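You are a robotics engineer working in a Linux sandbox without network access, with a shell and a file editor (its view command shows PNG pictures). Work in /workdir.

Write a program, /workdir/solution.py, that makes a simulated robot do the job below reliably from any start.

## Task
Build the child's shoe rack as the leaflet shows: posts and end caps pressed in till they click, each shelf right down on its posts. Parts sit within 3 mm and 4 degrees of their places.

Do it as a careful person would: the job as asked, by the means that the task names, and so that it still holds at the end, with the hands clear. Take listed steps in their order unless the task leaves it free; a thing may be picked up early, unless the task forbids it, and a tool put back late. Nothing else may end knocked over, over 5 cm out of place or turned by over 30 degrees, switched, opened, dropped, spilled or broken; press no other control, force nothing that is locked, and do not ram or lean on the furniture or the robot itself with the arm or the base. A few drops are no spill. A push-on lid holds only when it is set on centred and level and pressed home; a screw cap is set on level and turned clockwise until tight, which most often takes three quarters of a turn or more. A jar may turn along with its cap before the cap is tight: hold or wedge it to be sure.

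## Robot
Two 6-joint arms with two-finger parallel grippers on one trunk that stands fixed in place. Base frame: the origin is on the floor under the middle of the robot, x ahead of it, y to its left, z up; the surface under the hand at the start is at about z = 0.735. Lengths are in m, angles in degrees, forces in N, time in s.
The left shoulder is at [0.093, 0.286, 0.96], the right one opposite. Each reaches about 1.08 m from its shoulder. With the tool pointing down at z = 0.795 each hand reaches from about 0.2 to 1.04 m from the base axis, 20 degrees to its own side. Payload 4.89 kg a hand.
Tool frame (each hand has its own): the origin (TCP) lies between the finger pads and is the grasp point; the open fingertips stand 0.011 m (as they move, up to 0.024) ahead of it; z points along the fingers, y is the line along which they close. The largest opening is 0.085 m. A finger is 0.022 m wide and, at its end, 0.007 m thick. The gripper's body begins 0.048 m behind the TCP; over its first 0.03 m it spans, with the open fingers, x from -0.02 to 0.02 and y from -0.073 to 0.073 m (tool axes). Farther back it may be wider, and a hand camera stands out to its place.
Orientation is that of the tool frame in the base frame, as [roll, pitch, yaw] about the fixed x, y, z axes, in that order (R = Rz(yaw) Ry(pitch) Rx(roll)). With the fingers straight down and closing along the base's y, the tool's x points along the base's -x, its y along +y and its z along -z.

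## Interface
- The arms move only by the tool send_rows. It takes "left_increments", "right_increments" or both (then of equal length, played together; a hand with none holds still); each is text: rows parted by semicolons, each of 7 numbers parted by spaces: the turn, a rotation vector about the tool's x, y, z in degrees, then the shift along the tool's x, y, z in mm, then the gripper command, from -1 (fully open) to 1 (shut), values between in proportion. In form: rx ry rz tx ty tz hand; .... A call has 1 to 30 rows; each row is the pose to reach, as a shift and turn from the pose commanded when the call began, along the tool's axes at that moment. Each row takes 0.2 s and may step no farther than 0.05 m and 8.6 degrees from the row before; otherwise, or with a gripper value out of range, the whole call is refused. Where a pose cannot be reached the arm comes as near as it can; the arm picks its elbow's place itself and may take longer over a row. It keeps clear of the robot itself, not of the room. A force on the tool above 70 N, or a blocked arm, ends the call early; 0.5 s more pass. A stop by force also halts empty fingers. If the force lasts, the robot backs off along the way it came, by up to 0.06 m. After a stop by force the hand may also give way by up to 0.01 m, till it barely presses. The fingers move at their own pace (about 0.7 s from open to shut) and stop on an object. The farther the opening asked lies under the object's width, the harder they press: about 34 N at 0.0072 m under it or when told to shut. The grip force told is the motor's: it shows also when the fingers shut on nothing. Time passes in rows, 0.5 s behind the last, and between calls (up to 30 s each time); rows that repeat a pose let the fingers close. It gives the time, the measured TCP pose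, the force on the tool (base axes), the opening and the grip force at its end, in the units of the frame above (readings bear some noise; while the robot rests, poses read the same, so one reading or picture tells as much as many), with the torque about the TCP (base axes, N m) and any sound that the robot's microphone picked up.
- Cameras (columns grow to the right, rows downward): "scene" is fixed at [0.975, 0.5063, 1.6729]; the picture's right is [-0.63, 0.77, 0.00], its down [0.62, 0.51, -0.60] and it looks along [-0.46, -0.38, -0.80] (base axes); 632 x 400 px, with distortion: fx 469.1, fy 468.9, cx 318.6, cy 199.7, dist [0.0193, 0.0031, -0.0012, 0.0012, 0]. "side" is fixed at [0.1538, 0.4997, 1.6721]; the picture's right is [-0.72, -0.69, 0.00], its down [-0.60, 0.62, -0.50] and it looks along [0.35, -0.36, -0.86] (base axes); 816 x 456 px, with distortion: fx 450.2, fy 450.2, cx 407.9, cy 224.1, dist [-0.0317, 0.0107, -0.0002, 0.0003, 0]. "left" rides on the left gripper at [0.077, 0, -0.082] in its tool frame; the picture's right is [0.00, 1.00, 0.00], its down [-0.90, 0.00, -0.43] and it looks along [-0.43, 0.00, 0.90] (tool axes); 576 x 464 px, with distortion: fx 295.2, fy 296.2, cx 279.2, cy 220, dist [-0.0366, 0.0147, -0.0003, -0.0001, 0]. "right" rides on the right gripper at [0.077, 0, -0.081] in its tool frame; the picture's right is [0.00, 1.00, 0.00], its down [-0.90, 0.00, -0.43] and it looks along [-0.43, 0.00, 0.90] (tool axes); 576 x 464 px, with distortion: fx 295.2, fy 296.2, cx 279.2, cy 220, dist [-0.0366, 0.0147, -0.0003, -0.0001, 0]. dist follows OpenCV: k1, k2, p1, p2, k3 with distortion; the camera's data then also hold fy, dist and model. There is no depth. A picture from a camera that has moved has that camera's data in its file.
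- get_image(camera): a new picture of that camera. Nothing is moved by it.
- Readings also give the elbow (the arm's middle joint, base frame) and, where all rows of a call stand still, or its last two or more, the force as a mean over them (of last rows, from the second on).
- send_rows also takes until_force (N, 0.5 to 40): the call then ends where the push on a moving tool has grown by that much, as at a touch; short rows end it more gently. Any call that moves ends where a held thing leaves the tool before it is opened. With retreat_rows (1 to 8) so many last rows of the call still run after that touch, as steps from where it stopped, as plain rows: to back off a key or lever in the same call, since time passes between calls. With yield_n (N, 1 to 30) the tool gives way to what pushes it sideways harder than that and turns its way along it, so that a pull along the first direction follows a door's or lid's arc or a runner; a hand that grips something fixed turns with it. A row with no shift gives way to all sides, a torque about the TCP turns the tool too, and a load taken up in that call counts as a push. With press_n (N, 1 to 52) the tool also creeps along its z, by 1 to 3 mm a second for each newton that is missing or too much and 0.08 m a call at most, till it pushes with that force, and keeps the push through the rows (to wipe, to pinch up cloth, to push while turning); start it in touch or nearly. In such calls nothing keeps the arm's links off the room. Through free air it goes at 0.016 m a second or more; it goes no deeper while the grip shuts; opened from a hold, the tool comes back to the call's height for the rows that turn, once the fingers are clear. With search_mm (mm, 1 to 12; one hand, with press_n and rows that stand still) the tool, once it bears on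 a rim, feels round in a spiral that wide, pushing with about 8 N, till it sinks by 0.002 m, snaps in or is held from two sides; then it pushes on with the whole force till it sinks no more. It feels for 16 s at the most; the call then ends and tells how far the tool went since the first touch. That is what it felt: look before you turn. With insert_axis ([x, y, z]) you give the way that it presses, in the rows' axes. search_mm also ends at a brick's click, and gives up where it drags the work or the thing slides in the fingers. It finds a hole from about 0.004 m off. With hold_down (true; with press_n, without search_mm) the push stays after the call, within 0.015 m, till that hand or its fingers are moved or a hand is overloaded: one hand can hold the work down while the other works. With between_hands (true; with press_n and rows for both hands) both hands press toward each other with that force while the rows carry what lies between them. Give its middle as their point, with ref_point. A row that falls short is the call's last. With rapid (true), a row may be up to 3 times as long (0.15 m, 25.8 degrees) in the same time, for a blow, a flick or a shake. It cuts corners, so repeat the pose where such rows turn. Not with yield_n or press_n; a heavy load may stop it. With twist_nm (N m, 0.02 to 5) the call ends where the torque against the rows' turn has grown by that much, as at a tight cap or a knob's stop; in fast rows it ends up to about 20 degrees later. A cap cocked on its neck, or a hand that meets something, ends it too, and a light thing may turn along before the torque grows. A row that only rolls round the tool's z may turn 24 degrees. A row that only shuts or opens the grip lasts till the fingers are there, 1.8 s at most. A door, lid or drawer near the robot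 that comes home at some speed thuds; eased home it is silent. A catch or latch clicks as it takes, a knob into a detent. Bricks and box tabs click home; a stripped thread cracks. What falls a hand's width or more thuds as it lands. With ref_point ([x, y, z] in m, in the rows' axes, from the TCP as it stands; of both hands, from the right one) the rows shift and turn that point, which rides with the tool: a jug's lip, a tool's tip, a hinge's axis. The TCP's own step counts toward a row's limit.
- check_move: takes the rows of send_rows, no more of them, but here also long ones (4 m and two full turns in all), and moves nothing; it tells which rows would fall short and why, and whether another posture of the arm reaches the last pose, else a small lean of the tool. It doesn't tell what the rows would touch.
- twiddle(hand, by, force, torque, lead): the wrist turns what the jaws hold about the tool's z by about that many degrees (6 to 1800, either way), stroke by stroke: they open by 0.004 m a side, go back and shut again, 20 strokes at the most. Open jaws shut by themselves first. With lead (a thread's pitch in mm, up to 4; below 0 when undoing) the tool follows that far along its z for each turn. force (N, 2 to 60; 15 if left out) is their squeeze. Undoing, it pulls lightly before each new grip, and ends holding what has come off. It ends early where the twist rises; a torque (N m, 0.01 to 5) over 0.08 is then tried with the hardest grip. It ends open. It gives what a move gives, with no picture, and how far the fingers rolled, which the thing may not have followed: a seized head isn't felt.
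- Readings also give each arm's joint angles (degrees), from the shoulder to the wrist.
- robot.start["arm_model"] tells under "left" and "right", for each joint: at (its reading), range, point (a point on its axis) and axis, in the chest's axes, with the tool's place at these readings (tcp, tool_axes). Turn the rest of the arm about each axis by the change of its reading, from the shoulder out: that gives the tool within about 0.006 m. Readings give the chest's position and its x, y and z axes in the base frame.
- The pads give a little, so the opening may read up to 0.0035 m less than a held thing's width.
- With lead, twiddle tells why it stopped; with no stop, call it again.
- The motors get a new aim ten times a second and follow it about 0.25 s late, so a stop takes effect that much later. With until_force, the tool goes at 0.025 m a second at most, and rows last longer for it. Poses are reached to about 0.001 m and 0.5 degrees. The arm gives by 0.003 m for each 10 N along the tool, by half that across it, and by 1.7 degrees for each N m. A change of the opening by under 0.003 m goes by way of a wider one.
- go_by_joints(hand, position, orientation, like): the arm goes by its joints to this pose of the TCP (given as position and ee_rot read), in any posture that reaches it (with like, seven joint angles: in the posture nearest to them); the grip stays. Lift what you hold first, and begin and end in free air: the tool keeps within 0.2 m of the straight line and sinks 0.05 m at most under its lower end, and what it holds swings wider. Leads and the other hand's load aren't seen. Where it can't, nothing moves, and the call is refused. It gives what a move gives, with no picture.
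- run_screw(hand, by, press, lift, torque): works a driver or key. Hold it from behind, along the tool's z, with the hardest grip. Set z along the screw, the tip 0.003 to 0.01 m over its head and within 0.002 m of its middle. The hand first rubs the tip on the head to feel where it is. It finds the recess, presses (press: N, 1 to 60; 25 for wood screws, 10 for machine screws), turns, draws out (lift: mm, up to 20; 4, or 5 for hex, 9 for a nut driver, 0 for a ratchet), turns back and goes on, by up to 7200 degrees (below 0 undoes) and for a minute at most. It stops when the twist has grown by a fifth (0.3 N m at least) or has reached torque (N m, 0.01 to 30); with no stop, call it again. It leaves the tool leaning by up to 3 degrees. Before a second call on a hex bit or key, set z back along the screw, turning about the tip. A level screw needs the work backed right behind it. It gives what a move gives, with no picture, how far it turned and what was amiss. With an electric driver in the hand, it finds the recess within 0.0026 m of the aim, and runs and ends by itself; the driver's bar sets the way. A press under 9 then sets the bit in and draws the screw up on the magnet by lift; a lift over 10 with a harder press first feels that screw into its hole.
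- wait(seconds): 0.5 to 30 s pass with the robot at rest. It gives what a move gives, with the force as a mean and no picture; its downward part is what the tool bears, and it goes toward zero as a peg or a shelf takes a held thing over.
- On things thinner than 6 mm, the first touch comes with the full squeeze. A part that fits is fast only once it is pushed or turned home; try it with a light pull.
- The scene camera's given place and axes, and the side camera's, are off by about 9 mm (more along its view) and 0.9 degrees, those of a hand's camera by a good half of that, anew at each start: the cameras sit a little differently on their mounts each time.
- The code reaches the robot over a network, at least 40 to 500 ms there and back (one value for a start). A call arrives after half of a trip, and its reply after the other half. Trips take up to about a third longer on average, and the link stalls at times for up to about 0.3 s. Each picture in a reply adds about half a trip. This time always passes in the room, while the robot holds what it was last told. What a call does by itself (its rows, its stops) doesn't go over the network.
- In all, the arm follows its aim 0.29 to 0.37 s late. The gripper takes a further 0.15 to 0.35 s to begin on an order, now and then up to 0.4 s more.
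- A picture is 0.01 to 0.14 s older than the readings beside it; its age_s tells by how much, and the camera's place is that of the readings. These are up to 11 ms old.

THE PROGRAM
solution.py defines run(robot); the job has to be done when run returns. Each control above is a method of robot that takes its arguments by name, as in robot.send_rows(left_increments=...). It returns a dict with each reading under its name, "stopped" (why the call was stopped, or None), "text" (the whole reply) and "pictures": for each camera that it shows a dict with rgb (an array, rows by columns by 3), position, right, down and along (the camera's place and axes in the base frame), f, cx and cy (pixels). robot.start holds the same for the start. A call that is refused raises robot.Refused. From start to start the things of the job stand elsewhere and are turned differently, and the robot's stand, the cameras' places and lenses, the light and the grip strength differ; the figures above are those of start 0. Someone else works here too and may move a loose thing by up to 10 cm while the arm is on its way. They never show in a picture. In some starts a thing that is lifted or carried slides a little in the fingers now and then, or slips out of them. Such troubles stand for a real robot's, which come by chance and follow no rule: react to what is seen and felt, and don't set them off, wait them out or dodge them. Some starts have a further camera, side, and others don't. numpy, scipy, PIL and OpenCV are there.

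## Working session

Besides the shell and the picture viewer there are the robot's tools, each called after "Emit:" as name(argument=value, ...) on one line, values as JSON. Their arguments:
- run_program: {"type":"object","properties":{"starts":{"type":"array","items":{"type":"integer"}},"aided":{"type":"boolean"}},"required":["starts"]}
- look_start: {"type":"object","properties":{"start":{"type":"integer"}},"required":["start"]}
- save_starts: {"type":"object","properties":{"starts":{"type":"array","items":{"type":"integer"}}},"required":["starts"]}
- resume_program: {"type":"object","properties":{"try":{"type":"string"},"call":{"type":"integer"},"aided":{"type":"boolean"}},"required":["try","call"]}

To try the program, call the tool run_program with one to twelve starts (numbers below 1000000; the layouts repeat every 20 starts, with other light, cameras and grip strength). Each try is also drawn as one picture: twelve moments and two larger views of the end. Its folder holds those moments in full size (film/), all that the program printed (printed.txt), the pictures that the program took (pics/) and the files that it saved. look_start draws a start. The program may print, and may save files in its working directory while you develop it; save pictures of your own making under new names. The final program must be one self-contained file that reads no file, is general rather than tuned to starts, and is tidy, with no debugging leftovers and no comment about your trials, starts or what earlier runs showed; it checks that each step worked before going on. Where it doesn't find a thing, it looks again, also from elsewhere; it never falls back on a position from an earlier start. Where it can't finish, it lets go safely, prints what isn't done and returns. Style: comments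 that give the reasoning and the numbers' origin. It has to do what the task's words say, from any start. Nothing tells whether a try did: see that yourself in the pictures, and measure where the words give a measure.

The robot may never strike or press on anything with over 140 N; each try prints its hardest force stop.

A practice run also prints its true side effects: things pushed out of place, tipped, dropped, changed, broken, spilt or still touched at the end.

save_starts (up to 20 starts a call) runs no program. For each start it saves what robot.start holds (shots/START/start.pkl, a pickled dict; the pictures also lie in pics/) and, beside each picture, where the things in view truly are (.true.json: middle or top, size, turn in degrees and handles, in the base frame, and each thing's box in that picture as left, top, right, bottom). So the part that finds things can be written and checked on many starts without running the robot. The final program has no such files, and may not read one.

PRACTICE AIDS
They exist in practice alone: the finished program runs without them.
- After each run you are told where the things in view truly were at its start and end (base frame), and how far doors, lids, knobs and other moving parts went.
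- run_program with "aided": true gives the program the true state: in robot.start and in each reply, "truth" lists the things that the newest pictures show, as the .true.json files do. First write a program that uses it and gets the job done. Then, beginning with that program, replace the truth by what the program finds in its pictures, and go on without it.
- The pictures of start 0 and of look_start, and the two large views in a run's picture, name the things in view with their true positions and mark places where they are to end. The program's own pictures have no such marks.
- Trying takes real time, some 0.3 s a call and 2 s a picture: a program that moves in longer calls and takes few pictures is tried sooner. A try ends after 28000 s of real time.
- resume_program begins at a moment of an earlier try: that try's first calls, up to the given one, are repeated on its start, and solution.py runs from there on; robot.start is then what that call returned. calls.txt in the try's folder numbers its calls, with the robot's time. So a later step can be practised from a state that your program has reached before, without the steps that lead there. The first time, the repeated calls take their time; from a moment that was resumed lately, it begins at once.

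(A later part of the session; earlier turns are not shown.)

```bash
cd /workdir; cat > lib0.py <<'EOF'
import numpy as np, math, pickle, cv2
from scipy.spatial.transform import Rotation as Rot

def pose(r, h):
    return np.array(r[h+'_position']), Rot.from_euler('xyz', r[h+'_ee_rot'], degrees=True).as_matrix()

def down(yaw=0.0, pitch=0.0):
    # fingers down; yaw 0: camera towards the robot
    return (Rot.from_euler('z', yaw, degrees=True) * Rot.from_euler('y', pitch, degrees=True)).as_matrix() @ np.diag([-1., 1., -1.])

class A:
    def __init__(s, robot):
        s.r = robot; s.last = robot.start
        s.cmd = {h: pose(robot.start, h) for h in ('left', 'right')}
        s.g = {'left': -1, 'right': -1}
        s.n = 0
    def move(s, h, p, R=None, g=None, step=0.04, hold=0, **kw):
        p0, R0 = pose(s.last, h)
        if R is None: R = R0
        if g is not None: s.g[h] = g
        d = R0.T @ (np.array(p) - p0) * 1000
        rv = Rot.from_matrix(R0.T @ R).as_rotvec(degrees=True)
        n = max(1, int(math.ceil(max(np.linalg.norm(d)/1000/step, np.linalg.norm(rv)/8))))
        if n > 28:
            s.move(h, (p0+p)/2, R0 @ Rot.from_rotvec(rv/2, degrees=True).as_matrix(), g, step)
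            return s.move(h, p, R, g, step, hold, **kw)
        ks = [k/n for k in range(1, n+1)] + [1]*hold
        rows = '; '.join(' '.join('%.3f' % v for v in [*(rv*k), *(d*k), s.g[h]]) for k in ks)
        s.last = s.r.send_rows(**{h+'_increments': rows}, **kw)
        print('MOVE', h, np.round(p, 4), '->', s.last[h+'_position'], s.last[h+'_ee_rot'], 'F', s.last[h+'_force'], 'T', s.last[h+'_wrist_torque'], 'open', s.last[h+'_opening'], s.last[h+'_grasp_force'], s.last['stopped'], list(s.last.get('pictures', {})))
        return s.last
    def pic(s, cam, name):
        r = s.r.get_image(camera=cam)
        p = r['pictures'][cam]
        pickle.dump((p, r.get('truth'), s.last['text']), open(name+'.pkl', 'wb'))
        cv2.imwrite(name+'.png', p['rgb'][:, :, ::-1])
        return p
EOF
cat lib0.py > solution.py; cat >> solution.py <<'EOF'

def run(robot):
    a = A(robot)
    print(robot.start['truth'])
    r = a.move('right', [0.65, 0.05, 1.08], down(0, -25))
    print(r['text']); print(r.keys())
    a.pic('right', 'leaf1')
    a.move('right', [0.74, 0.14, 1.02], down(0, -25))
    a.pic('right', 'leaf2')
    a.move('right', [0.74, 0.0, 1.02], down(0, -25))
    a.pic('right', 'leaf3')
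    a.move('right', [0.6, 0.0, 1.02], down(0, 0))
    a.move('right', [0.55, 0.0, 0.83], down(0, 0))
    a.pic('right', 'sock1')
    a.move('right', [0.427, 0.062, 0.82], down(0, 0))
    a.pic('right', 'cap1')
    a.move('right', [0.44, -0.2, 0.93], down(0, 0))
    a.move('right', [0.675, -0.219, 0.93], down(0, 0))
    a.pic('right', 'post1')
    a.move('right', [0.5, -0.211, 1.0], down(0, 25))
    r=robot.get_image(camera='right'); print(r['text'], r.keys())
    a.pic('right', 'shelf1')
    a.move('right', [0.58, -0.211, 0.93], down(0, 0))
    a.move('right', [0.52, -0.211, 0.85], down(0, -25))
    a.pic('right', 'post2')
EOF
```

```text
(no output)
```

Emit:
run_program(starts=[0], aided=true)

```text
start 0: the program ran to its end; ended at 21 s after 20 calls; force stops 0; side effects: none; picture: runs/002_start0/film.png
truly, at the start (base frame, m): blue rack shelf middle [0.602, 0.092, 0.761], turned -90.0 degrees; yellow rack shelf middle [0.497, 0.395, 0.761], turned -90.0 degrees; red rack shelf middle [0.497, -0.211, 0.761], turned -90.0 degrees; steel post middle [0.675, 0.455, 0.817], turned -90.0 degrees; steel post middle [0.675, 0.403, 0.817], turned -90.0 degrees; steel post middle [0.675, 0.351, 0.817], turned -90.0 degrees; steel post middle [0.675, 0.299, 0.817], turned -90.0 degrees; steel post middle [0.675, -0.115, 0.817], turned -90.0 degrees; steel post middle [0.675, -0.167, 0.817], turned -90.0 degrees; steel post middle [0.675, -0.219, 0.817], turned -90.0 degrees; steel post middle [0.675, -0.271, 0.817], turned -90.0 degrees; end cap middle [0.447, 0.216, 0.758], turned -47.0 degrees; end cap middle [0.427, 0.122, 0.758], turned -90.0 degrees; end cap middle [0.427, 0.062, 0.758], turned -90.0 degrees; end cap middle [0.427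, 0.002, 0.758], turned -90.0 degrees; post block middle [0.675, -0.193, 0.754], turned -90.0 degrees
truly, at the end (base frame, m): blue rack shelf middle [0.602, 0.092, 0.761], turned -90.0 degrees; yellow rack shelf middle [0.497, 0.395, 0.761], turned -90.0 degrees; red rack shelf middle [0.497, -0.211, 0.761], turned -90.0 degrees; steel post middle [0.675, 0.455, 0.817], turned -90.0 degrees; steel post middle [0.675, 0.403, 0.817], turned -90.0 degrees; steel post middle [0.675, 0.351, 0.817], turned -90.0 degrees; steel post middle [0.675, 0.299, 0.817], turned -90.0 degrees; steel post middle [0.675, -0.115, 0.817], turned -90.0 degrees; steel post middle [0.675, -0.167, 0.817], turned -90.0 degrees; steel post middle [0.675, -0.219, 0.817], turned -90.0 degrees; steel post middle [0.675, -0.271, 0.817], turned -90.0 degrees; end cap middle [0.447, 0.216, 0.758], turned -47.0 degrees; end cap middle [0.427, 0.122, 0.758], turned -90.0 degrees; end cap middle [0.427, 0.062, 0.758], turned -90.0 degrees; end cap middle [0.427, 0.002, 0.758], turned -90.0 degrees; post block middle [0.675, -0.193, 0.754], turned -90.0 degrees
0.0, -13.9]
left_elbow: [0.144, 0.4358, 1.3751]
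right_position: [0.6504, 0.0496, 1.0798]
right_ee_rot: [-179.9, 25.0, 179.9]
right_force: [0.3, 1.2, 0.2]
right_wrist_torque: [-0.02, -0.01, -0.03]
right_opening: 0.0853
right_grasp_force: 0.0
right_joint angles: [32.5, 26.2, 0.0, 75.4, 122.9, 103.3, 30.2]
right_elbow: [0.2148, -0.3124, 1.3412]
right joints allow a turn about the tool's z of: [140.0, -200.0]
chest position: [0.0, -0.0001, 0.9601]
chest axes: [[1.0, 0.0001, 0.0], [-0.0001, 1.0, -0.0001], [0.0, 0.0001, 1.0]]
dict_keys(['stopped', 'text', 'time_s', 'left_position', 'left_ee_rot', 'left_force', 'left_wrist_torque', 'left_opening', 'left_grasp_force', 'left_joint angles', 'left_elbow', 'right_position', 'right_ee_rot', 'right_force', 'right_wrist_torque', 'right_opening', 'right_grasp_force', 'right_joint angles', 'right_elbow', "right joints allow a turn about the tool's z of", 'chest position', 'chest axes', 'truth', 'pictures'])
MOVE right [0.74 0.14 1.02] -> [0.7409, 0.1387, 1.0212] [-180.0, 24.9, -179.9] F [-0.1, 1.3, -0.5] T [0.01, 0.02, -0.05] open 0.0853 0.0 None []
MOVE right [0.74 0.   1.02] -> [0.7409, 0.0009, 1.0186] [179.8, 25.1, -179.9] F [-0.6, -1.1, 0.0] T [0.03, 0.02, 0.0] open 0.0853 0.0 None []
MOVE right [0.6  0.   1.02] -> [0.5972, 0.0009, 1.0211] [-179.8, 0.4, 179.8] F [-0.9, 0.0, -0.7] T [0.02, -0.02, -0.01] open 0.0853 0.1 None []
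MOVE right [0.55 0.   0.83] -> [0.5512, 0.0, 0.8293] [179.9, -0.3, 179.8] F [-0.1, -0.5, -1.1] T [0.03, -0.02, -0.01] open 0.0853 0.1 None []
MOVE right [0.427 0.062 0.82 ] -> [0.4235, 0.0617, 0.821] [-180.0, -0.1, -179.8] F [-0.2, 0.2, -0.2] T [-0.01, 0.03, -0.01] open 0.0853 0.1 None []
MOVE right [ 0.44 -0.2   0.93] -> [0.4415, -0.199, 0.9283] [179.8, -0.2, -179.8] F [0.1, -0.3, -0.2] T [-0.02, -0.01, -0.01] open 0.0853 0.1 None []
MOVE right [ 0.675 -0.219  0.93 ] -> [0.6774, -0.2196, 0.9313] [-179.9, 0.1, 179.8] F [-0.1, 0.5, 0.4] T [0.03, -0.02, -0.01] open 0.0853 0.1 None []
MOVE right [ 0.5   -0.211  1.   ] -> [0.4978, -0.211, 0.9982] [-179.9, -24.8, -179.9] F [0.8, -0.3, -0.1] T [0.03, -0.05, 0.03] open 0.0853 0.0 None []
taken dict_keys(['stopped', 'text', 'taken', 'truth', 'pictures'])
MOVE right [ 0.58  -0.211  0.93 ] -> [0.5768, -0.2121, 0.9309] [180.0, -0.2, -180.0] F [-0.2, -0.8, 0.1] T [0.04, -0.02, -0.02] open 0.0853 0.0 None []
MOVE right [ 0.52  -0.211  0.85 ] -> [0.5216, -0.2107, 0.8509] [-179.9, 24.9, -179.9] F [0.8, -1.1, -1.0] T [-0.03, -0.01, -0.05] open 0.0853 0.1 None []
```

```bash
cd /workdir; ls -R runs/002_start0 | head -70; cat runs/002_start0/calls.txt | cut -c1-200
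```

```text
runs/002_start0:
calls.txt
cap1.pkl
cap1.png
film
film.png
leaf1.pkl
leaf1.png
leaf2.pkl
leaf2.png
leaf3.pkl
leaf3.png
pics
post1.pkl
post1.png
post2.pkl
post2.png
printed.txt
shelf1.pkl
shelf1.png
sock1.pkl
sock1.png
solution.py

runs/002_start0/film:
00_0s.png
01_0s.png
02_6s.png
03_6s.png
04_6s.png
05_11s.png
06_11s.png
07_17s.png
08_17s.png
09_17s.png
10_21s.png
11_21s.png

runs/002_start0/pics:
000_left.json
000_left.png
000_right.json
000_right.png
000_scene.json
000_scene.png
000_side.json
000_side.png
002_right.json
002_right.png
004_right.json
004_right.png
007_right.json
007_right.png
010_right.json
010_right.png
013_right.json
013_right.png
016_right.json
016_right.png
019_right.json
019_right.png
020_right.json
020_right.png
023_right.json
023_right.png
1 2.0 s send_rows
2 2.1 s get_image
3 3.8 s send_rows
4 3.9 s get_image
5 5.6 s send_rows
6 5.7 s get_image
7 7.3 s send_rows
8 9.1 s send_rows
9 9.2 s get_image
10 10.9 s send_rows
11 11.0 s get_image
12 13.5 s send_rows
13 15.5 s send_rows
14 15.6 s get_image
15 17.5 s send_rows
16 17.6 s get_image
17 17.8 s get_image
18 19.5 s send_rows
19 21.1 s send_rows
20 21.2 s get_image
```

```bash
cd /workdir; python3 -c "
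import cv2,numpy as np
d='runs/002_start0/'
ims=[cv2.resize(cv2.imread(d+n+'.png')[::-1,::-1],None,fx=1.7,fy=1.7,interpolation=cv2.INTER_CUBIC) for n in ['leaf1','leaf2']]
cv2.imwrite('tmp/a.png',np.hstack(ims))
ims=[cv2.resize(cv2.imread(d+n+'.png'),None,fx=1.2,fy=1.2,interpolation=cv2.INTER_CUBIC) for n in ['sock1','cap1','post1','shelf1','post2','leaf3']]
cv2.imwrite('tmp/b.png',np.vstack([np.hstack(ims[:3]),np.hstack(ims[3:])]))
"
```

```text
(no output)
```

View /workdir/tmp/a.png

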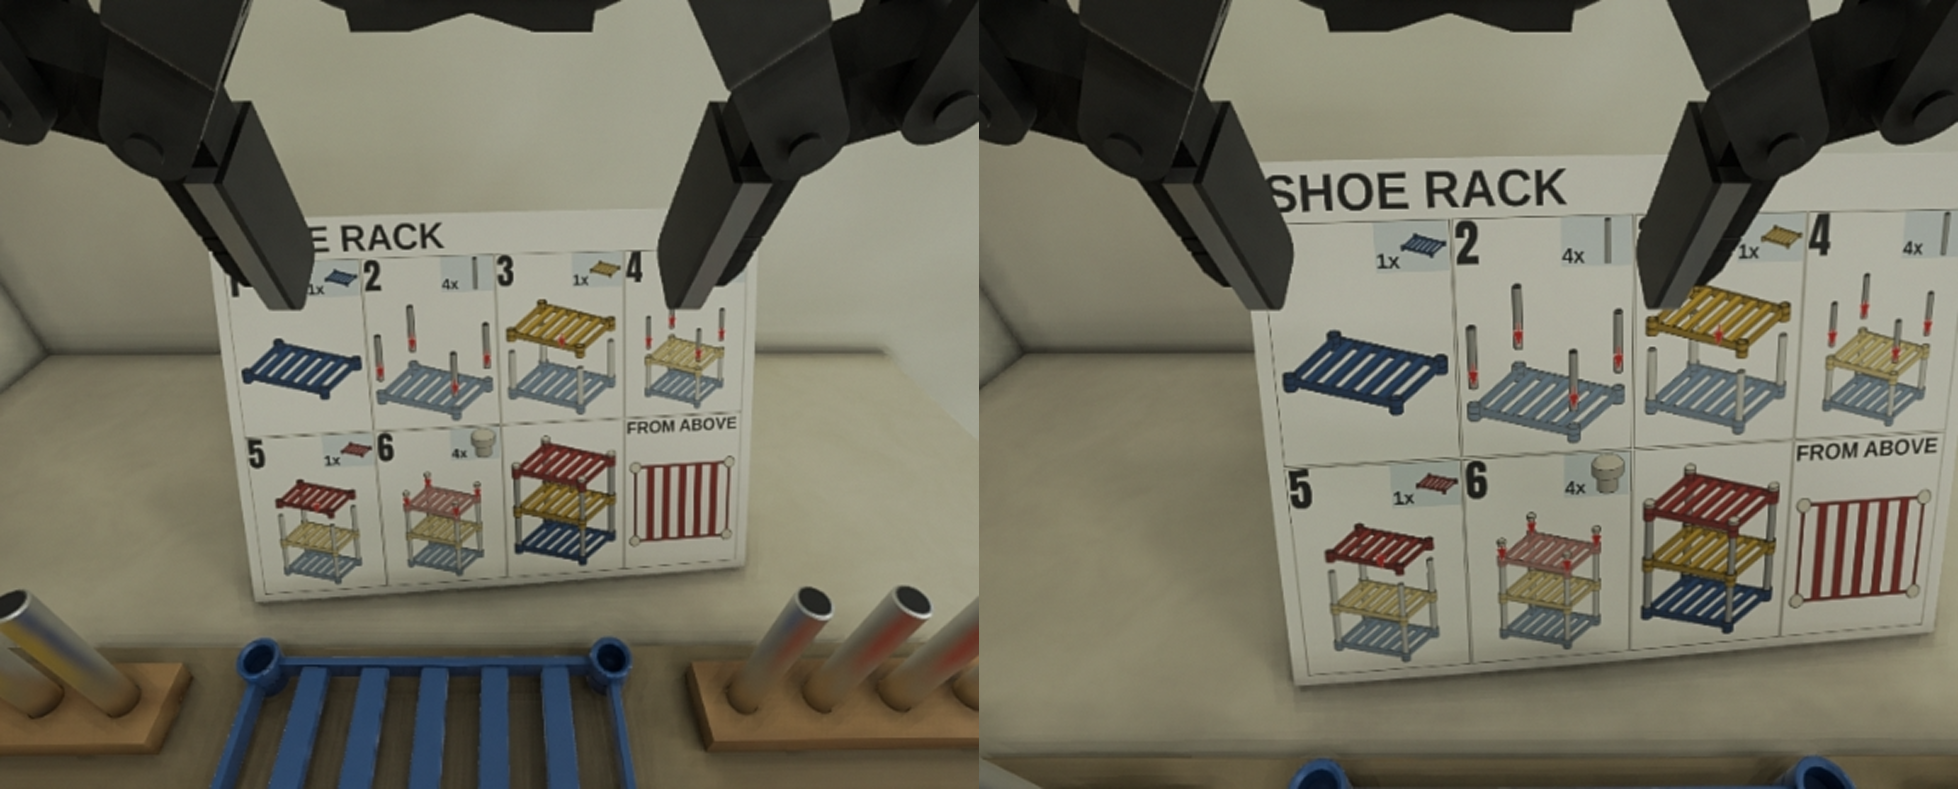

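View /workdir/tmp/b.png

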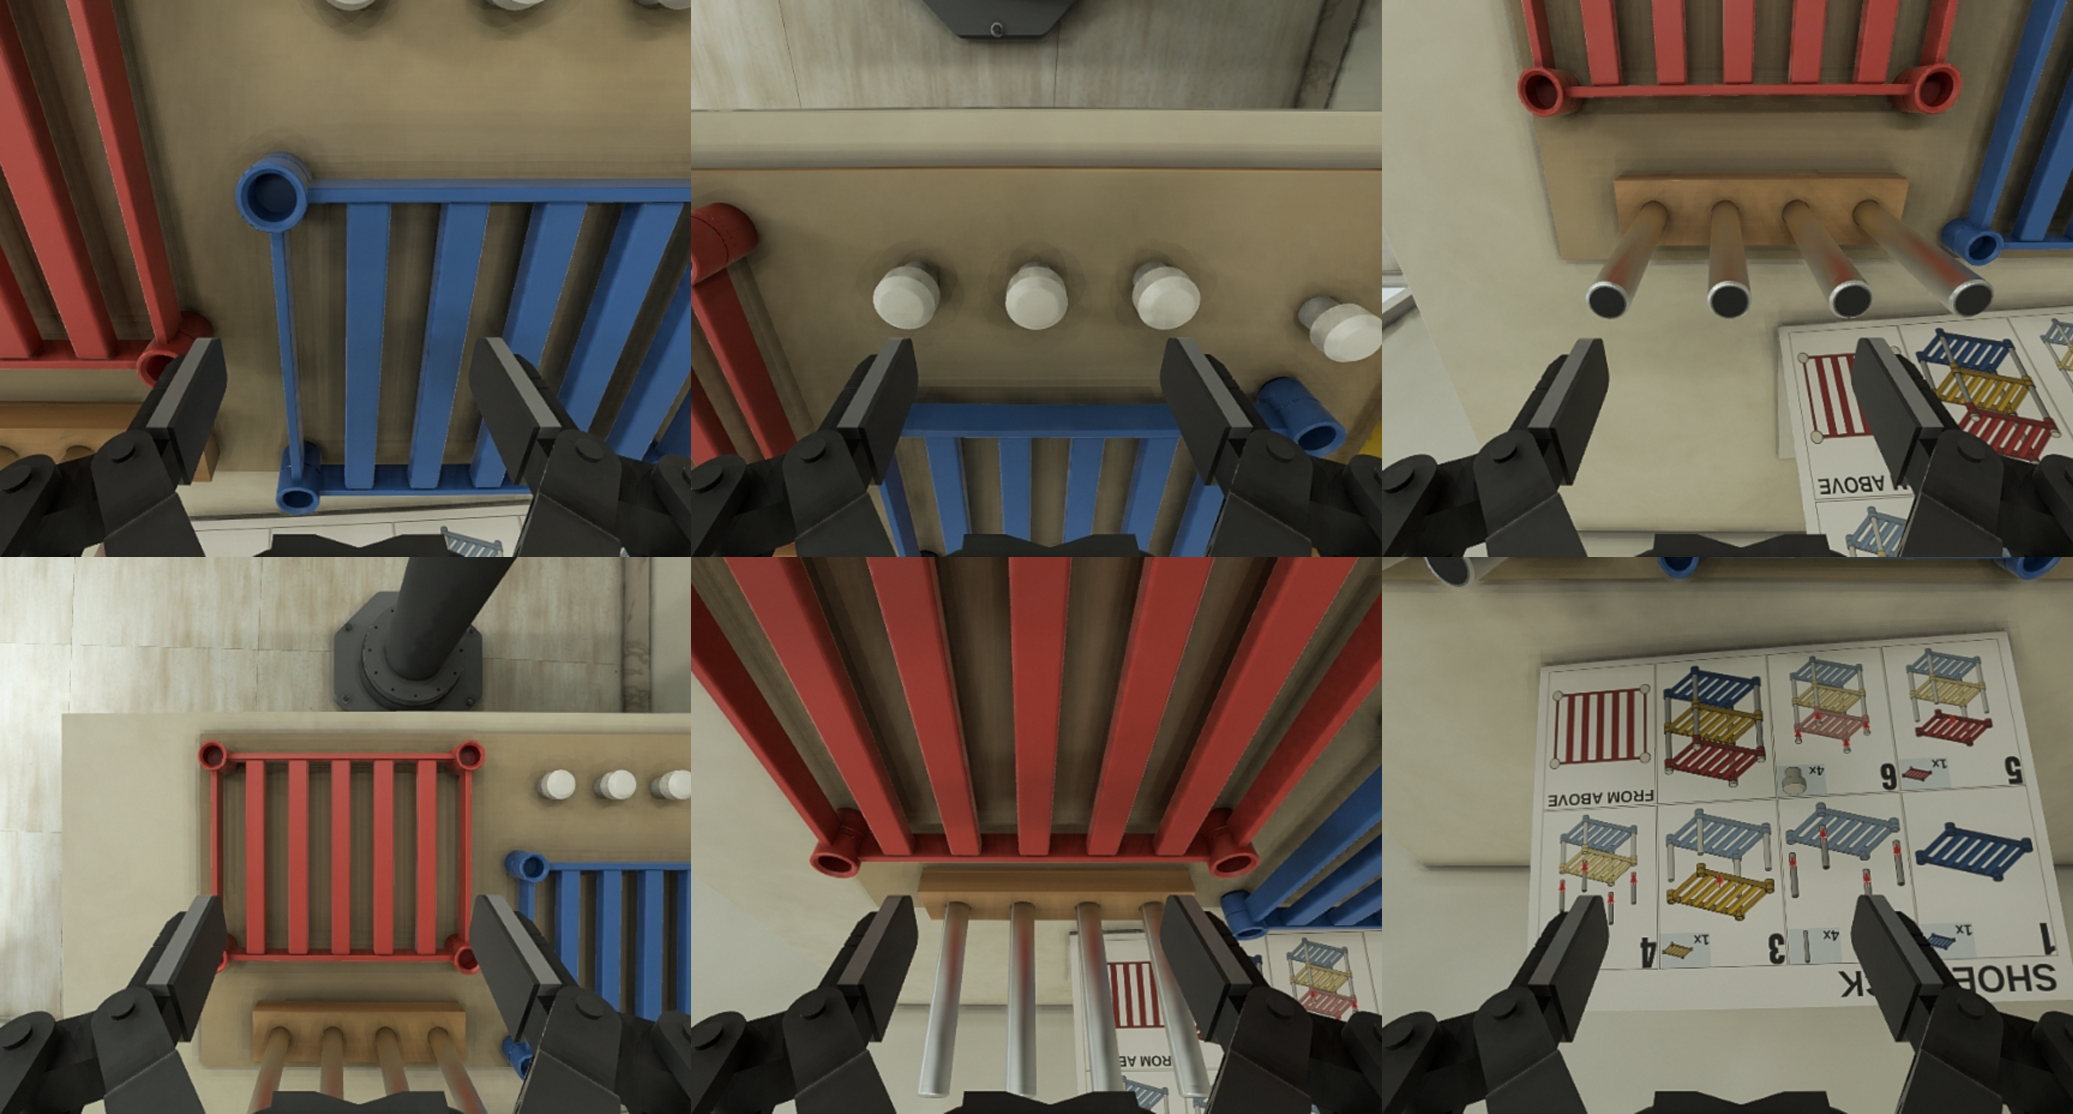

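```bash
cd /workdir; python3 -c "
import cv2,numpy as np
d='runs/002_start0/'
def crop(n,x,y,w=50,s=5):
    im=cv2.imread(d+n+'.png')
    im=cv2.copyMakeBorder(im,w,w,w,w,0)
    return cv2.resize(im[y:y+2*w,x:x+2*w],None,fx=s,fy=s,interpolation=cv2.INTER_CUBIC)
a=[crop('sock1',228,160),crop('cap1',288,245),crop('cap1',510,335)]
b=[crop('post1',290,225),crop('post2',125,240),crop('cap1',530,275)]
cv2.imwrite('tmp/a.png',np.vstack([np.hstack(a),np.hstack(b)]))
"
```

```text
(no output)
```

View /workdir/tmp/a.png

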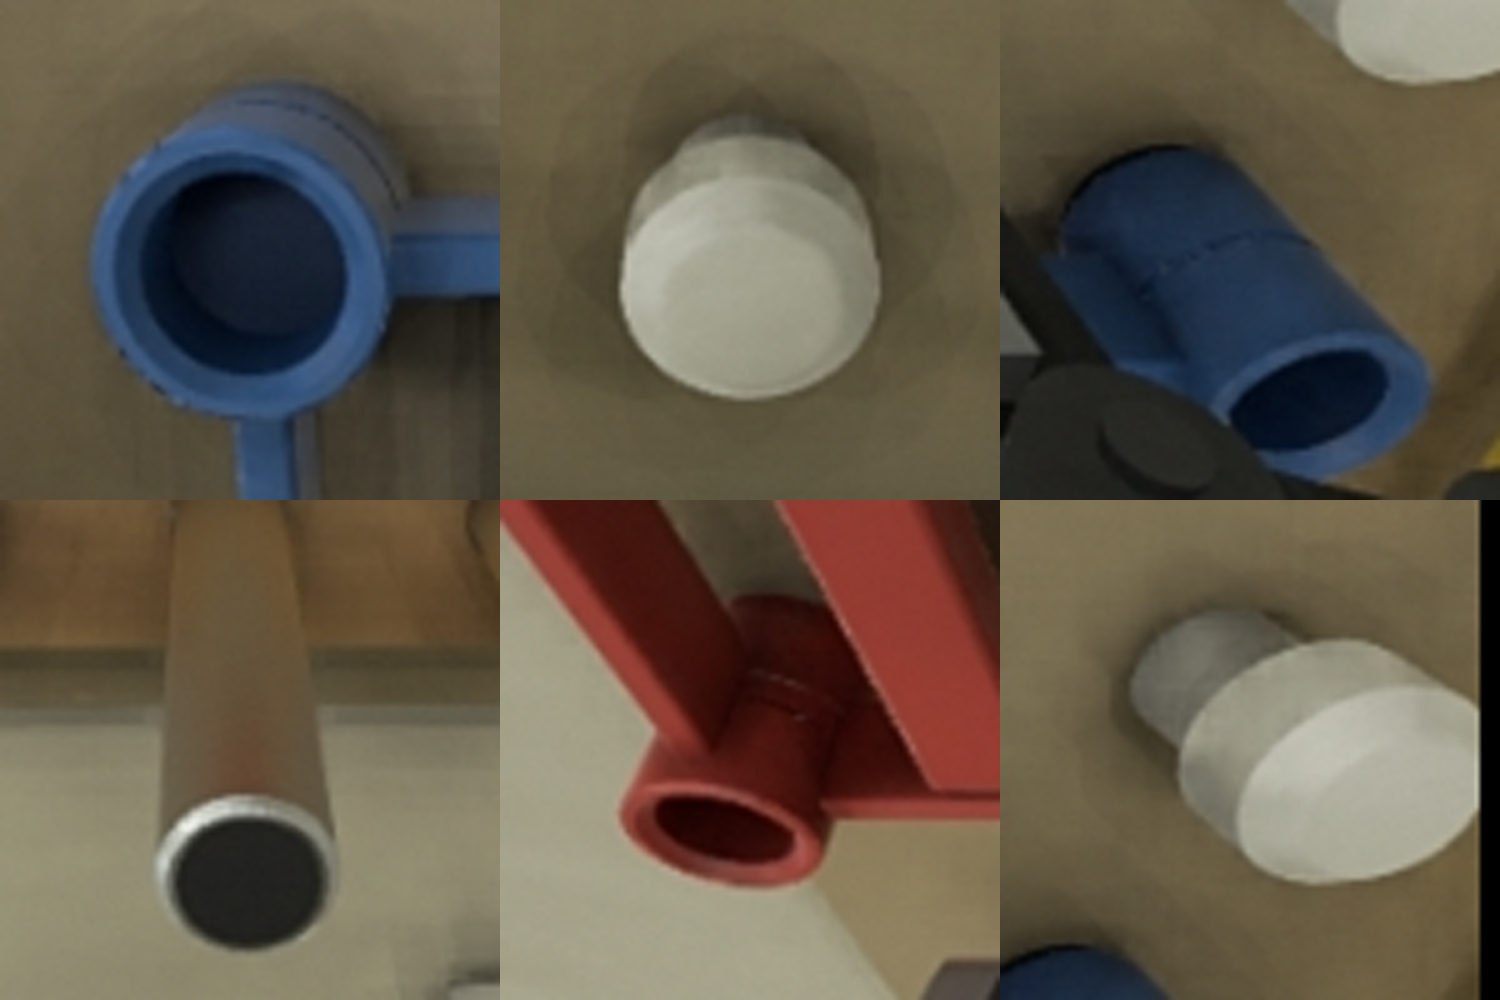

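```bash
cd /workdir; cat > lib0.py <<'EOF'
import numpy as np, math, pickle, cv2
from scipy.spatial.transform import Rotation as Rot

def pose(r, h):
    return np.array(r[h+'_position']), Rot.from_euler('xyz', r[h+'_ee_rot'], degrees=True).as_matrix()

def down(yaw=0.0, pitch=0.0, roll=0.0):
    return (Rot.from_euler('z', yaw, degrees=True) * Rot.from_euler('y', pitch, degrees=True)* Rot.from_euler('x', roll, degrees=True)).as_matrix() @ np.diag([-1., 1., -1.])

class A:
    def __init__(s, robot):
        s.r = robot; s.last = robot.start
        s.cmd = {h: pose(robot.start, h) for h in ('left', 'right')}
        s.g = {'left': -1, 'right': -1}
        s.n = 0
    def move(s, h, p, R=None, g=None, step=0.04, hold=0, **kw):
        p0, R0 = s.cmd[h]
        p = np.array(p, float)
        if R is None: R = R0
        if g is not None: s.g[h] = g
        d = R0.T @ (np.array(p) - p0) * 1000
        rv = Rot.from_matrix(R0.T @ R).as_rotvec(degrees=True)
        n = max(1, int(math.ceil(max(np.linalg.norm(d)/1000/step, np.linalg.norm(rv)/8))))
        if n > 28:
            s.move(h, (p0+p)/2, R0 @ Rot.from_rotvec(rv/2, degrees=True).as_matrix(), g, step)
            return s.move(h, p, R, g, step, hold, **kw)
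        ks = [k/n for k in range(1, n+1)] + [1]*hold
        rows = '; '.join(' '.join('%.3f' % v for v in [*(rv*k), *(d*k), s.g[h]]) for k in ks)
        s.last = s.r.send_rows(**{h+'_increments': rows}, **kw)
        s.cmd[h] = (p, R)
        s.show(h, kw)
        return s.last
    def show(s, h, kw=''):
        p, R = s.cmd[h]
        pm, Rm = pose(s.last, h)
        extra = {k: v for k, v in s.last.items() if k not in s.r.start and k not in ('truth',) and 'allow' not in k}
        print('%.1f' % s.last['time_s'], h[0], np.round(p, 4), 'err', np.round((pm-p)*1000, 1), np.round(Rot.from_matrix(Rm @ R.T).as_rotvec(degrees=True), 1), 'F', s.last[h+'_force'], 'T', s.last[h+'_wrist_torque'], 'open', s.last[h+'_opening'], s.last[h+'_grasp_force'], s.last['stopped'], kw or '', extra or '')
    def pic(s, cam, name):
        r = s.r.get_image(camera=cam)
        p = r['pictures'][cam]
        pickle.dump((p, r.get('truth'), {k: v for k, v in s.last.items() if k not in ('pictures', 'truth')}), open(name+'.pkl', 'wb'))
        cv2.imwrite(name+'.png', p['rgb'][:, :, ::-1])
        return r
EOF
cat lib0.py > solution.py; cat >> solution.py <<'EOF'

def run(robot):
    a = A(robot)
    B = np.array([0.602, 0.092, 0])
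    for h, sg in (('right', -1), ('left', 1)):
        k = 0
        for (dx, dy, z, yaw, pitch) in [(0, 0, 1.0, 0, 20), (-0.04, 0, 0.95, 0, 0), (0, 0, 0.95, 80*sg, 10), (0, 0, 0.95, -60*sg, 10), (0.0, 0.0, 0.90, 0, 20), (-0.095, 0.12, 0.83, 0, 0), (-0.095, -0.12, 0.83, 0, 10), (-0.095, -0.12, 0.83, 80*sg, 10), (-0.095, -0.12, 0.95, 0, 0), (0.095, -0.12, 0.95, 0, 0), (0.095, 0.12, 0.95, 0, 0)]:
            a.move(h, B + [dx, dy, z], down(yaw, pitch))
            a.pic(h, f'{h}{k:02d}'); k += 1
        a.move(h, B + [0, 0, 1.0], down(0, 0))
        p = B + [0, 0, 1.0]
        a.last = robot.wait(seconds=1.0); a.show(h)
        for d in ([0.0005, 0, 0], [0.001, 0, 0], [0.002, 0, 0], [0.001, 0, 0], [0, 0, 0], [0, 0.001, 0], [0, 0.002, 0], [0, 0.001, 0], [0, 0, -0.001], [0, 0, -0.01], [0, 0, -0.02]):
            a.move(h, p + d)
        a.move(h, [0.5, 0.4*sg, 1.05], down(0, 0))
        if h == 'right':
            a.move(h, [0.5, -0.4, 1.05], down(0, 0))
EOF
```

```text
(no output)
```

Emit:
run_program(starts=[0], aided=true)

```text
start 0: the program ran to its end; ended at 95 s after 73 calls; force stops 0; side effects: none; picture: runs/003_start0/film.png
truly, at the start (base frame, m): blue rack shelf middle [0.602, 0.092, 0.761], turned -90.0 degrees; yellow rack shelf middle [0.497, 0.395, 0.761], turned -90.0 degrees; red rack shelf middle [0.497, -0.211, 0.761], turned -90.0 degrees; steel post middle [0.675, 0.455, 0.817], turned -90.0 degrees; steel post middle [0.675, 0.403, 0.817], turned -90.0 degrees; steel post middle [0.675, 0.351, 0.817], turned -90.0 degrees; steel post middle [0.675, 0.299, 0.817], turned -90.0 degrees; steel post middle [0.675, -0.115, 0.817], turned -90.0 degrees; steel post middle [0.675, -0.167, 0.817], turned -90.0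 degrees; steel post middle [0.675, -0.219, 0.817], turned -90.0 degrees; steel post middle [0.675, -0.271, 0.817], turned -90.0 degrees; end cap middle [0.447, 0.216, 0.758], turned -47.0 degrees; end cap middle [0.427, 0.122, 0.758], turned -90.0 degrees; end cap middle [0.427, 0.062, 0.758], turned -90.0 degrees; end cap middle [0.427, 0.002, 0.758], turned -90.0 degrees; post block middle [0.675, -0.193, 0.754], turned -90.0 degrees
truly, at the end (base frame, m): blue rack shelf middle [0.602, 0.092, 0.761], turned -90.0 degrees; yellow rack shelf middle [0.497, 0.395, 0.761], turned -90.0 degrees; red rack shelf middle [0.497, -0.211, 0.761], turned -90.0 degrees; steel post middle [0.675, 0.455, 0.817], turned -90.0 degrees; steel post middle [0.675, 0.403, 0.817], turned -90.0 degrees; steel post middle [0.675, 0.351, 0.817], turned -90.0 degrees; steel post middle [0.675, 0.299, 0.817], turned -90.0 degrees; steel post middle [0.675, -0.115, 0.817], turned -90.0 degrees; steel post middle [0.675, -0.167, 0.817], turned -90.0 degrees; steel post middle [0.675, -0.219, 0.817], turned -90.0 degrees; steel post middle [0.675, -0.271, 0.817], turned -90.0 degrees; end cap middle [0.447, 0.216, 0.758], turned -47.0 degrees; end cap middle [0.427, 0.122, 0.758], turned -90.0 degrees; end cap middle [0.427, 0.062, 0.758], turned -90.0 degrees; end cap middle [0.427, 0.002, 0.758], turned -90.0 degrees; post block middle [0.675, 0.377, 0.754], turned -90.0 degrees
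83 ] err [-2.7  0.9  0.8] [ 0.1 -0.  -0. ] F [-0.3, -0.7, 0.3] T [-0.01, 0.01, 0.0] open 0.0855 0.1 None  
69.8 l [ 0.507 -0.028  0.83 ] err [-1.4 -0.5 -0.2] [ 0.1 -0.   0. ] F [-0.3, 0.3, 0.3] T [0.0, 0.0, 0.0] open 0.0855 0.0 None  
73.1 l [ 0.507 -0.028  0.95 ] err [-0.3  0.4  0.3] [-0.1 -0.2  0.2] F [0.3, -0.7, 0.4] T [-0.03, 0.01, 0.0] open 0.0855 0.0 None  
75.1 l [ 0.697 -0.028  0.95 ] err [ 1.6 -0.1  0.8] [-0.   0.  -0.2] F [0.0, 0.2, 0.4] T [0.01, 0.04, 0.01] open 0.0855 0.0 None  
77.3 l [0.697 0.212 0.95 ] err [ 0.4 -0.2 -0.8] [-0.2 -0.1 -0.2] F [0.7, 0.6, 0.1] T [-0.02, -0.01, 0.0] open 0.0855 0.1 None  
79.3 l [0.602 0.092 1.   ] err [-1.   0.  -1.3] [ 0.1 -0.2 -0.2] F [0.2, -0.6, -0.1] T [0.02, 0.01, 0.03] open 0.0855 0.0 None  
80.9 l [0.602 0.092 1.   ] err [-0.9  0.  -1.4] [-0.  -0.1 -0.2] F [-0.2, -0.7, 0.0] T [0.0, -0.01, 0.0] open 0.0855 0.0 None  {'left_mean force': [-0.12, 0.0, -0.03], 'right_mean force': [-0.17, 0.01, 0.05]}
81.9 l [0.6025 0.092  1.    ] err [-1.4  0.  -1.4] [-0.  -0.1 -0.2] F [0.1, -0.5, -0.4] T [-0.01, 0.01, 0.0] open 0.0855 0.0 None  
82.9 l [0.603 0.092 1.   ] err [-0.2 -0.4 -0.5] [-0.  -0.1 -0.2] F [-0.4, -0.4, 0.1] T [0.0, 0.0, 0.04] open 0.0855 0.1 None  
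83.9 l [0.604 0.092 1.   ] err [-0.6  0.4 -0.5] [-0.  -0.1 -0.2] F [-0.4, -0.1, -0.8] T [0.01, 0.0, 0.01] open 0.0855 0.0 None  
84.9 l [0.603 0.092 1.   ] err [ 0.4  0.4 -0.5] [-0.  -0.1 -0.2] F [-0.4, -1.0, -0.2] T [0.0, -0.01, 0.01] open 0.0855 0.2 None  
85.9 l [0.602 0.092 1.   ] err [-0.2  0.6 -0.4] [-0.  -0.1 -0.2] F [0.0, 0.1, -0.1] T [-0.01, 0.0, -0.01] open 0.0855 0.1 None  
86.9 l [0.602 0.093 1.   ] err [-0.2  0.6 -0.2] [-0.  -0.1 -0.2] F [-0.1, -0.3, 0.7] T [0.01, 0.03, 0.02] open 0.0855 0.1 None  
87.9 l [0.602 0.094 1.   ] err [-0.2 -0.4 -0.2] [-0.  -0.1 -0.2] F [0.8, -0.6, -0.5] T [0.02, -0.02, 0.01] open 0.0855 0.1 None  
88.9 l [0.602 0.093 1.   ] err [-0.2  0.6 -0.2] [-0.  -0.1 -0.2] F [0.0, -0.2, 0.3] T [0.01, -0.04, -0.03] open 0.0855 0.1 None  
90.0 l [0.602 0.092 0.999] err [0.1 0.6 0.5] [-0.  -0.1 -0.2] F [0.4, -0.1, 0.5] T [0.01, -0.01, 0.0] open 0.0855 0.1 None  
91.0 l [0.602 0.092 0.99 ] err [0.  0.5 0.8] [-0.  -0.1 -0.2] F [-0.6, -0.1, -0.2] T [0.03, 0.04, 0.03] open 0.0855 0.0 None  
91.9 l [0.602 0.092 0.98 ] err [-0.1  0.3  0.7] [-0.  -0.1 -0.2] F [0.3, 0.4, 0.2] T [0.0, 0.02, -0.01] open 0.0855 0.1 None  
94.5 l [0.5  0.4  1.05] err [1.2 1.5 1.2] [-0.2 -0.2 -0.2] F [0.3, 0.0, -0.2] T [-0.03, 0.01, 0.01] open 0.0855 0.0 None
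```

```bash
cd /workdir; cut -c1-75 runs/003_start0/printed.txt | head -34; python3 -c "
import cv2,numpy as np
d='runs/003_start0/'
ims=[cv2.resize(cv2.imread(d+'right%02d.png'%k),None,fx=.6,fy=.6,interpolation=cv2.INTER_AREA) for k in range(11)]
ims.append(ims[0]*0)
cv2.imwrite('tmp/a.png',np.vstack([np.hstack(ims[i*4:i*4+4]) for i in range(3)]))
"
```

```text
2.2 r [0.602 0.092 1.   ] err [-1.1 -1.   0.3] [-0.1  0.1  0.1] F [0.2, 1.1
3.8 r [0.562 0.092 0.95 ] err [-0.1 -1.   1.2] [-0.   0.1 -0. ] F [0.4, 0.6
6.9 r [0.602 0.092 0.95 ] err [0.4 0.1 0.3] [-0.   0.   0.1] F [0.6, 0.3, -
11.5 r [0.602 0.092 0.95 ] err [-0.3 -0.8 -0.9] [ 0.1  0.3 -0.2] F [-0.7, 0
14.1 r [0.602 0.092 0.9  ] err [ 0.2 -0.3 -0.4] [-0.1  0.2  0. ] F [-0.5, 0
16.1 r [0.507 0.212 0.83 ] err [-1.5 -1.5  1.5] [-0.2  0.1  0. ] F [0.7, -0
18.3 r [ 0.507 -0.028  0.83 ] err [ 0.  -0.1  0.5] [ 0.4  0.  -0.1] F [-0.1
21.3 r [ 0.507 -0.028  0.83 ] err [ 0.2 -0.2 -0.6] [-0.   0.2 -0.1] F [-0.3
24.4 r [ 0.507 -0.028  0.95 ] err [-0.7 -0.4  0.3] [ 0.2  0.1 -0. ] F [-0.3
26.6 r [ 0.697 -0.028  0.95 ] err [-3.1 -2.5 -1. ] [ 0.2  0.3 -0. ] F [-0.1
28.8 r [0.697 0.212 0.95 ] err [-0.1 -4.1  1.3] [ 0.1 -0.2 -0.1] F [0.3, 0.
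30.9 r [0.602 0.092 1.   ] err [-1.7 -5.3  1.4] [ 0.2 -0.2 -0.1] F [0.5, 0.
32.5 r [0.602 0.092 1.   ] err [-1.7 -5.1  1.6] [ 0.1 -0.1 -0.1] F [0.4, -0
33.5 r [0.6025 0.092  1.    ] err [-2.2 -5.2  1.6] [ 0.1 -0.1 -0.1] F [-0.4
34.5 r [0.603 0.092 1.   ] err [-1.9 -4.5  0.6] [ 0.1 -0.1 -0.1] F [-0.1, -
35.5 r [0.604 0.092 1.   ] err [-2.2 -5.2 -0.5] [ 0.1 -0.1 -0.1] F [-1.0, 0
36.5 r [0.603 0.092 1.   ] err [-1.3 -5.2 -0.4] [ 0.1 -0.1 -0.1] F [-0.4, 0
37.5 r [0.602 0.092 1.   ] err [-1.  -4.3 -0.4] [ 0.1 -0.1 -0.1] F [-0.5, -
38.5 r [0.602 0.093 1.   ] err [-1.4 -4.5 -0.4] [ 0.1 -0.1 -0.1] F [-0.6, -
39.5 r [0.602 0.094 1.   ] err [-1.4 -5.4 -0.4] [ 0.1 -0.1 -0.1] F [-0.2, 0
40.5 r [0.602 0.093 1.   ] err [-0.8 -5.3 -0.4] [ 0.1 -0.1 -0.1] F [-0.4, 0
41.5 r [0.602 0.092 0.999] err [-1.8 -5.4 -1.2] [ 0.1 -0.1 -0.1] F [-0.2, 0
42.4 r [0.602 0.092 0.99 ] err [-1.  -4.6 -0.6] [ 0.1 -0.1 -0.1] F [0.7, -0
43.4 r [0.602 0.092 0.98 ] err [-0.6 -4.7 -0.5] [ 0.1 -0.1 -0.1] F [0.2, -0
46.8 r [ 0.5  -0.4   1.05] err [-2.9 -4.6 -2.7] [ 0.3 -0.2 -0.1] F [0.0, -1
47.8 r [ 0.5  -0.4   1.05] err [-2.6 -4.4 -2.6] [ 0.1 -0.1 -0.1] F [0.3, 0.
50.4 l [0.602 0.092 1.   ] err [ 0.2 -1.   1.1] [ 0.2 -0.1  0. ] F [0.2, -0
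52.0 l [0.562 0.092 0.95 ] err [ 0.6 -1.3  0.9] [-0.   0.1  0.1] F [0.2, 0.
55.3 l [0.602 0.092 0.95 ] err [-0.5  0.2  0.1] [-0.1 -0.1  0. ] F [-0.3, 0
59.9 l [0.602 0.092 0.95 ] err [-0.1  0.9  0.2] [-0.   0.  -0.2] F [-0.7, 0
62.5 l [0.602 0.092 0.9  ] err [0.1 0.3 1.3] [ 0.   0.1 -0.1] F [-0.5, 0.5,
64.5 l [0.507 0.212 0.83 ] err [-0.4 -2.2 -0.5] [-0.1  0.1 -0.1] F [-0.3, -
66.8 l [ 0.507 -0.028  0.83 ] err [-2.7  0.9  0.8] [ 0.1 -0.  -0. ] F [-0.3
69.8 l [ 0.507 -0.028  0.83 ] err [-1.4 -0.5 -0.2] [ 0.1 -0.   0. ] F [-0.3
```

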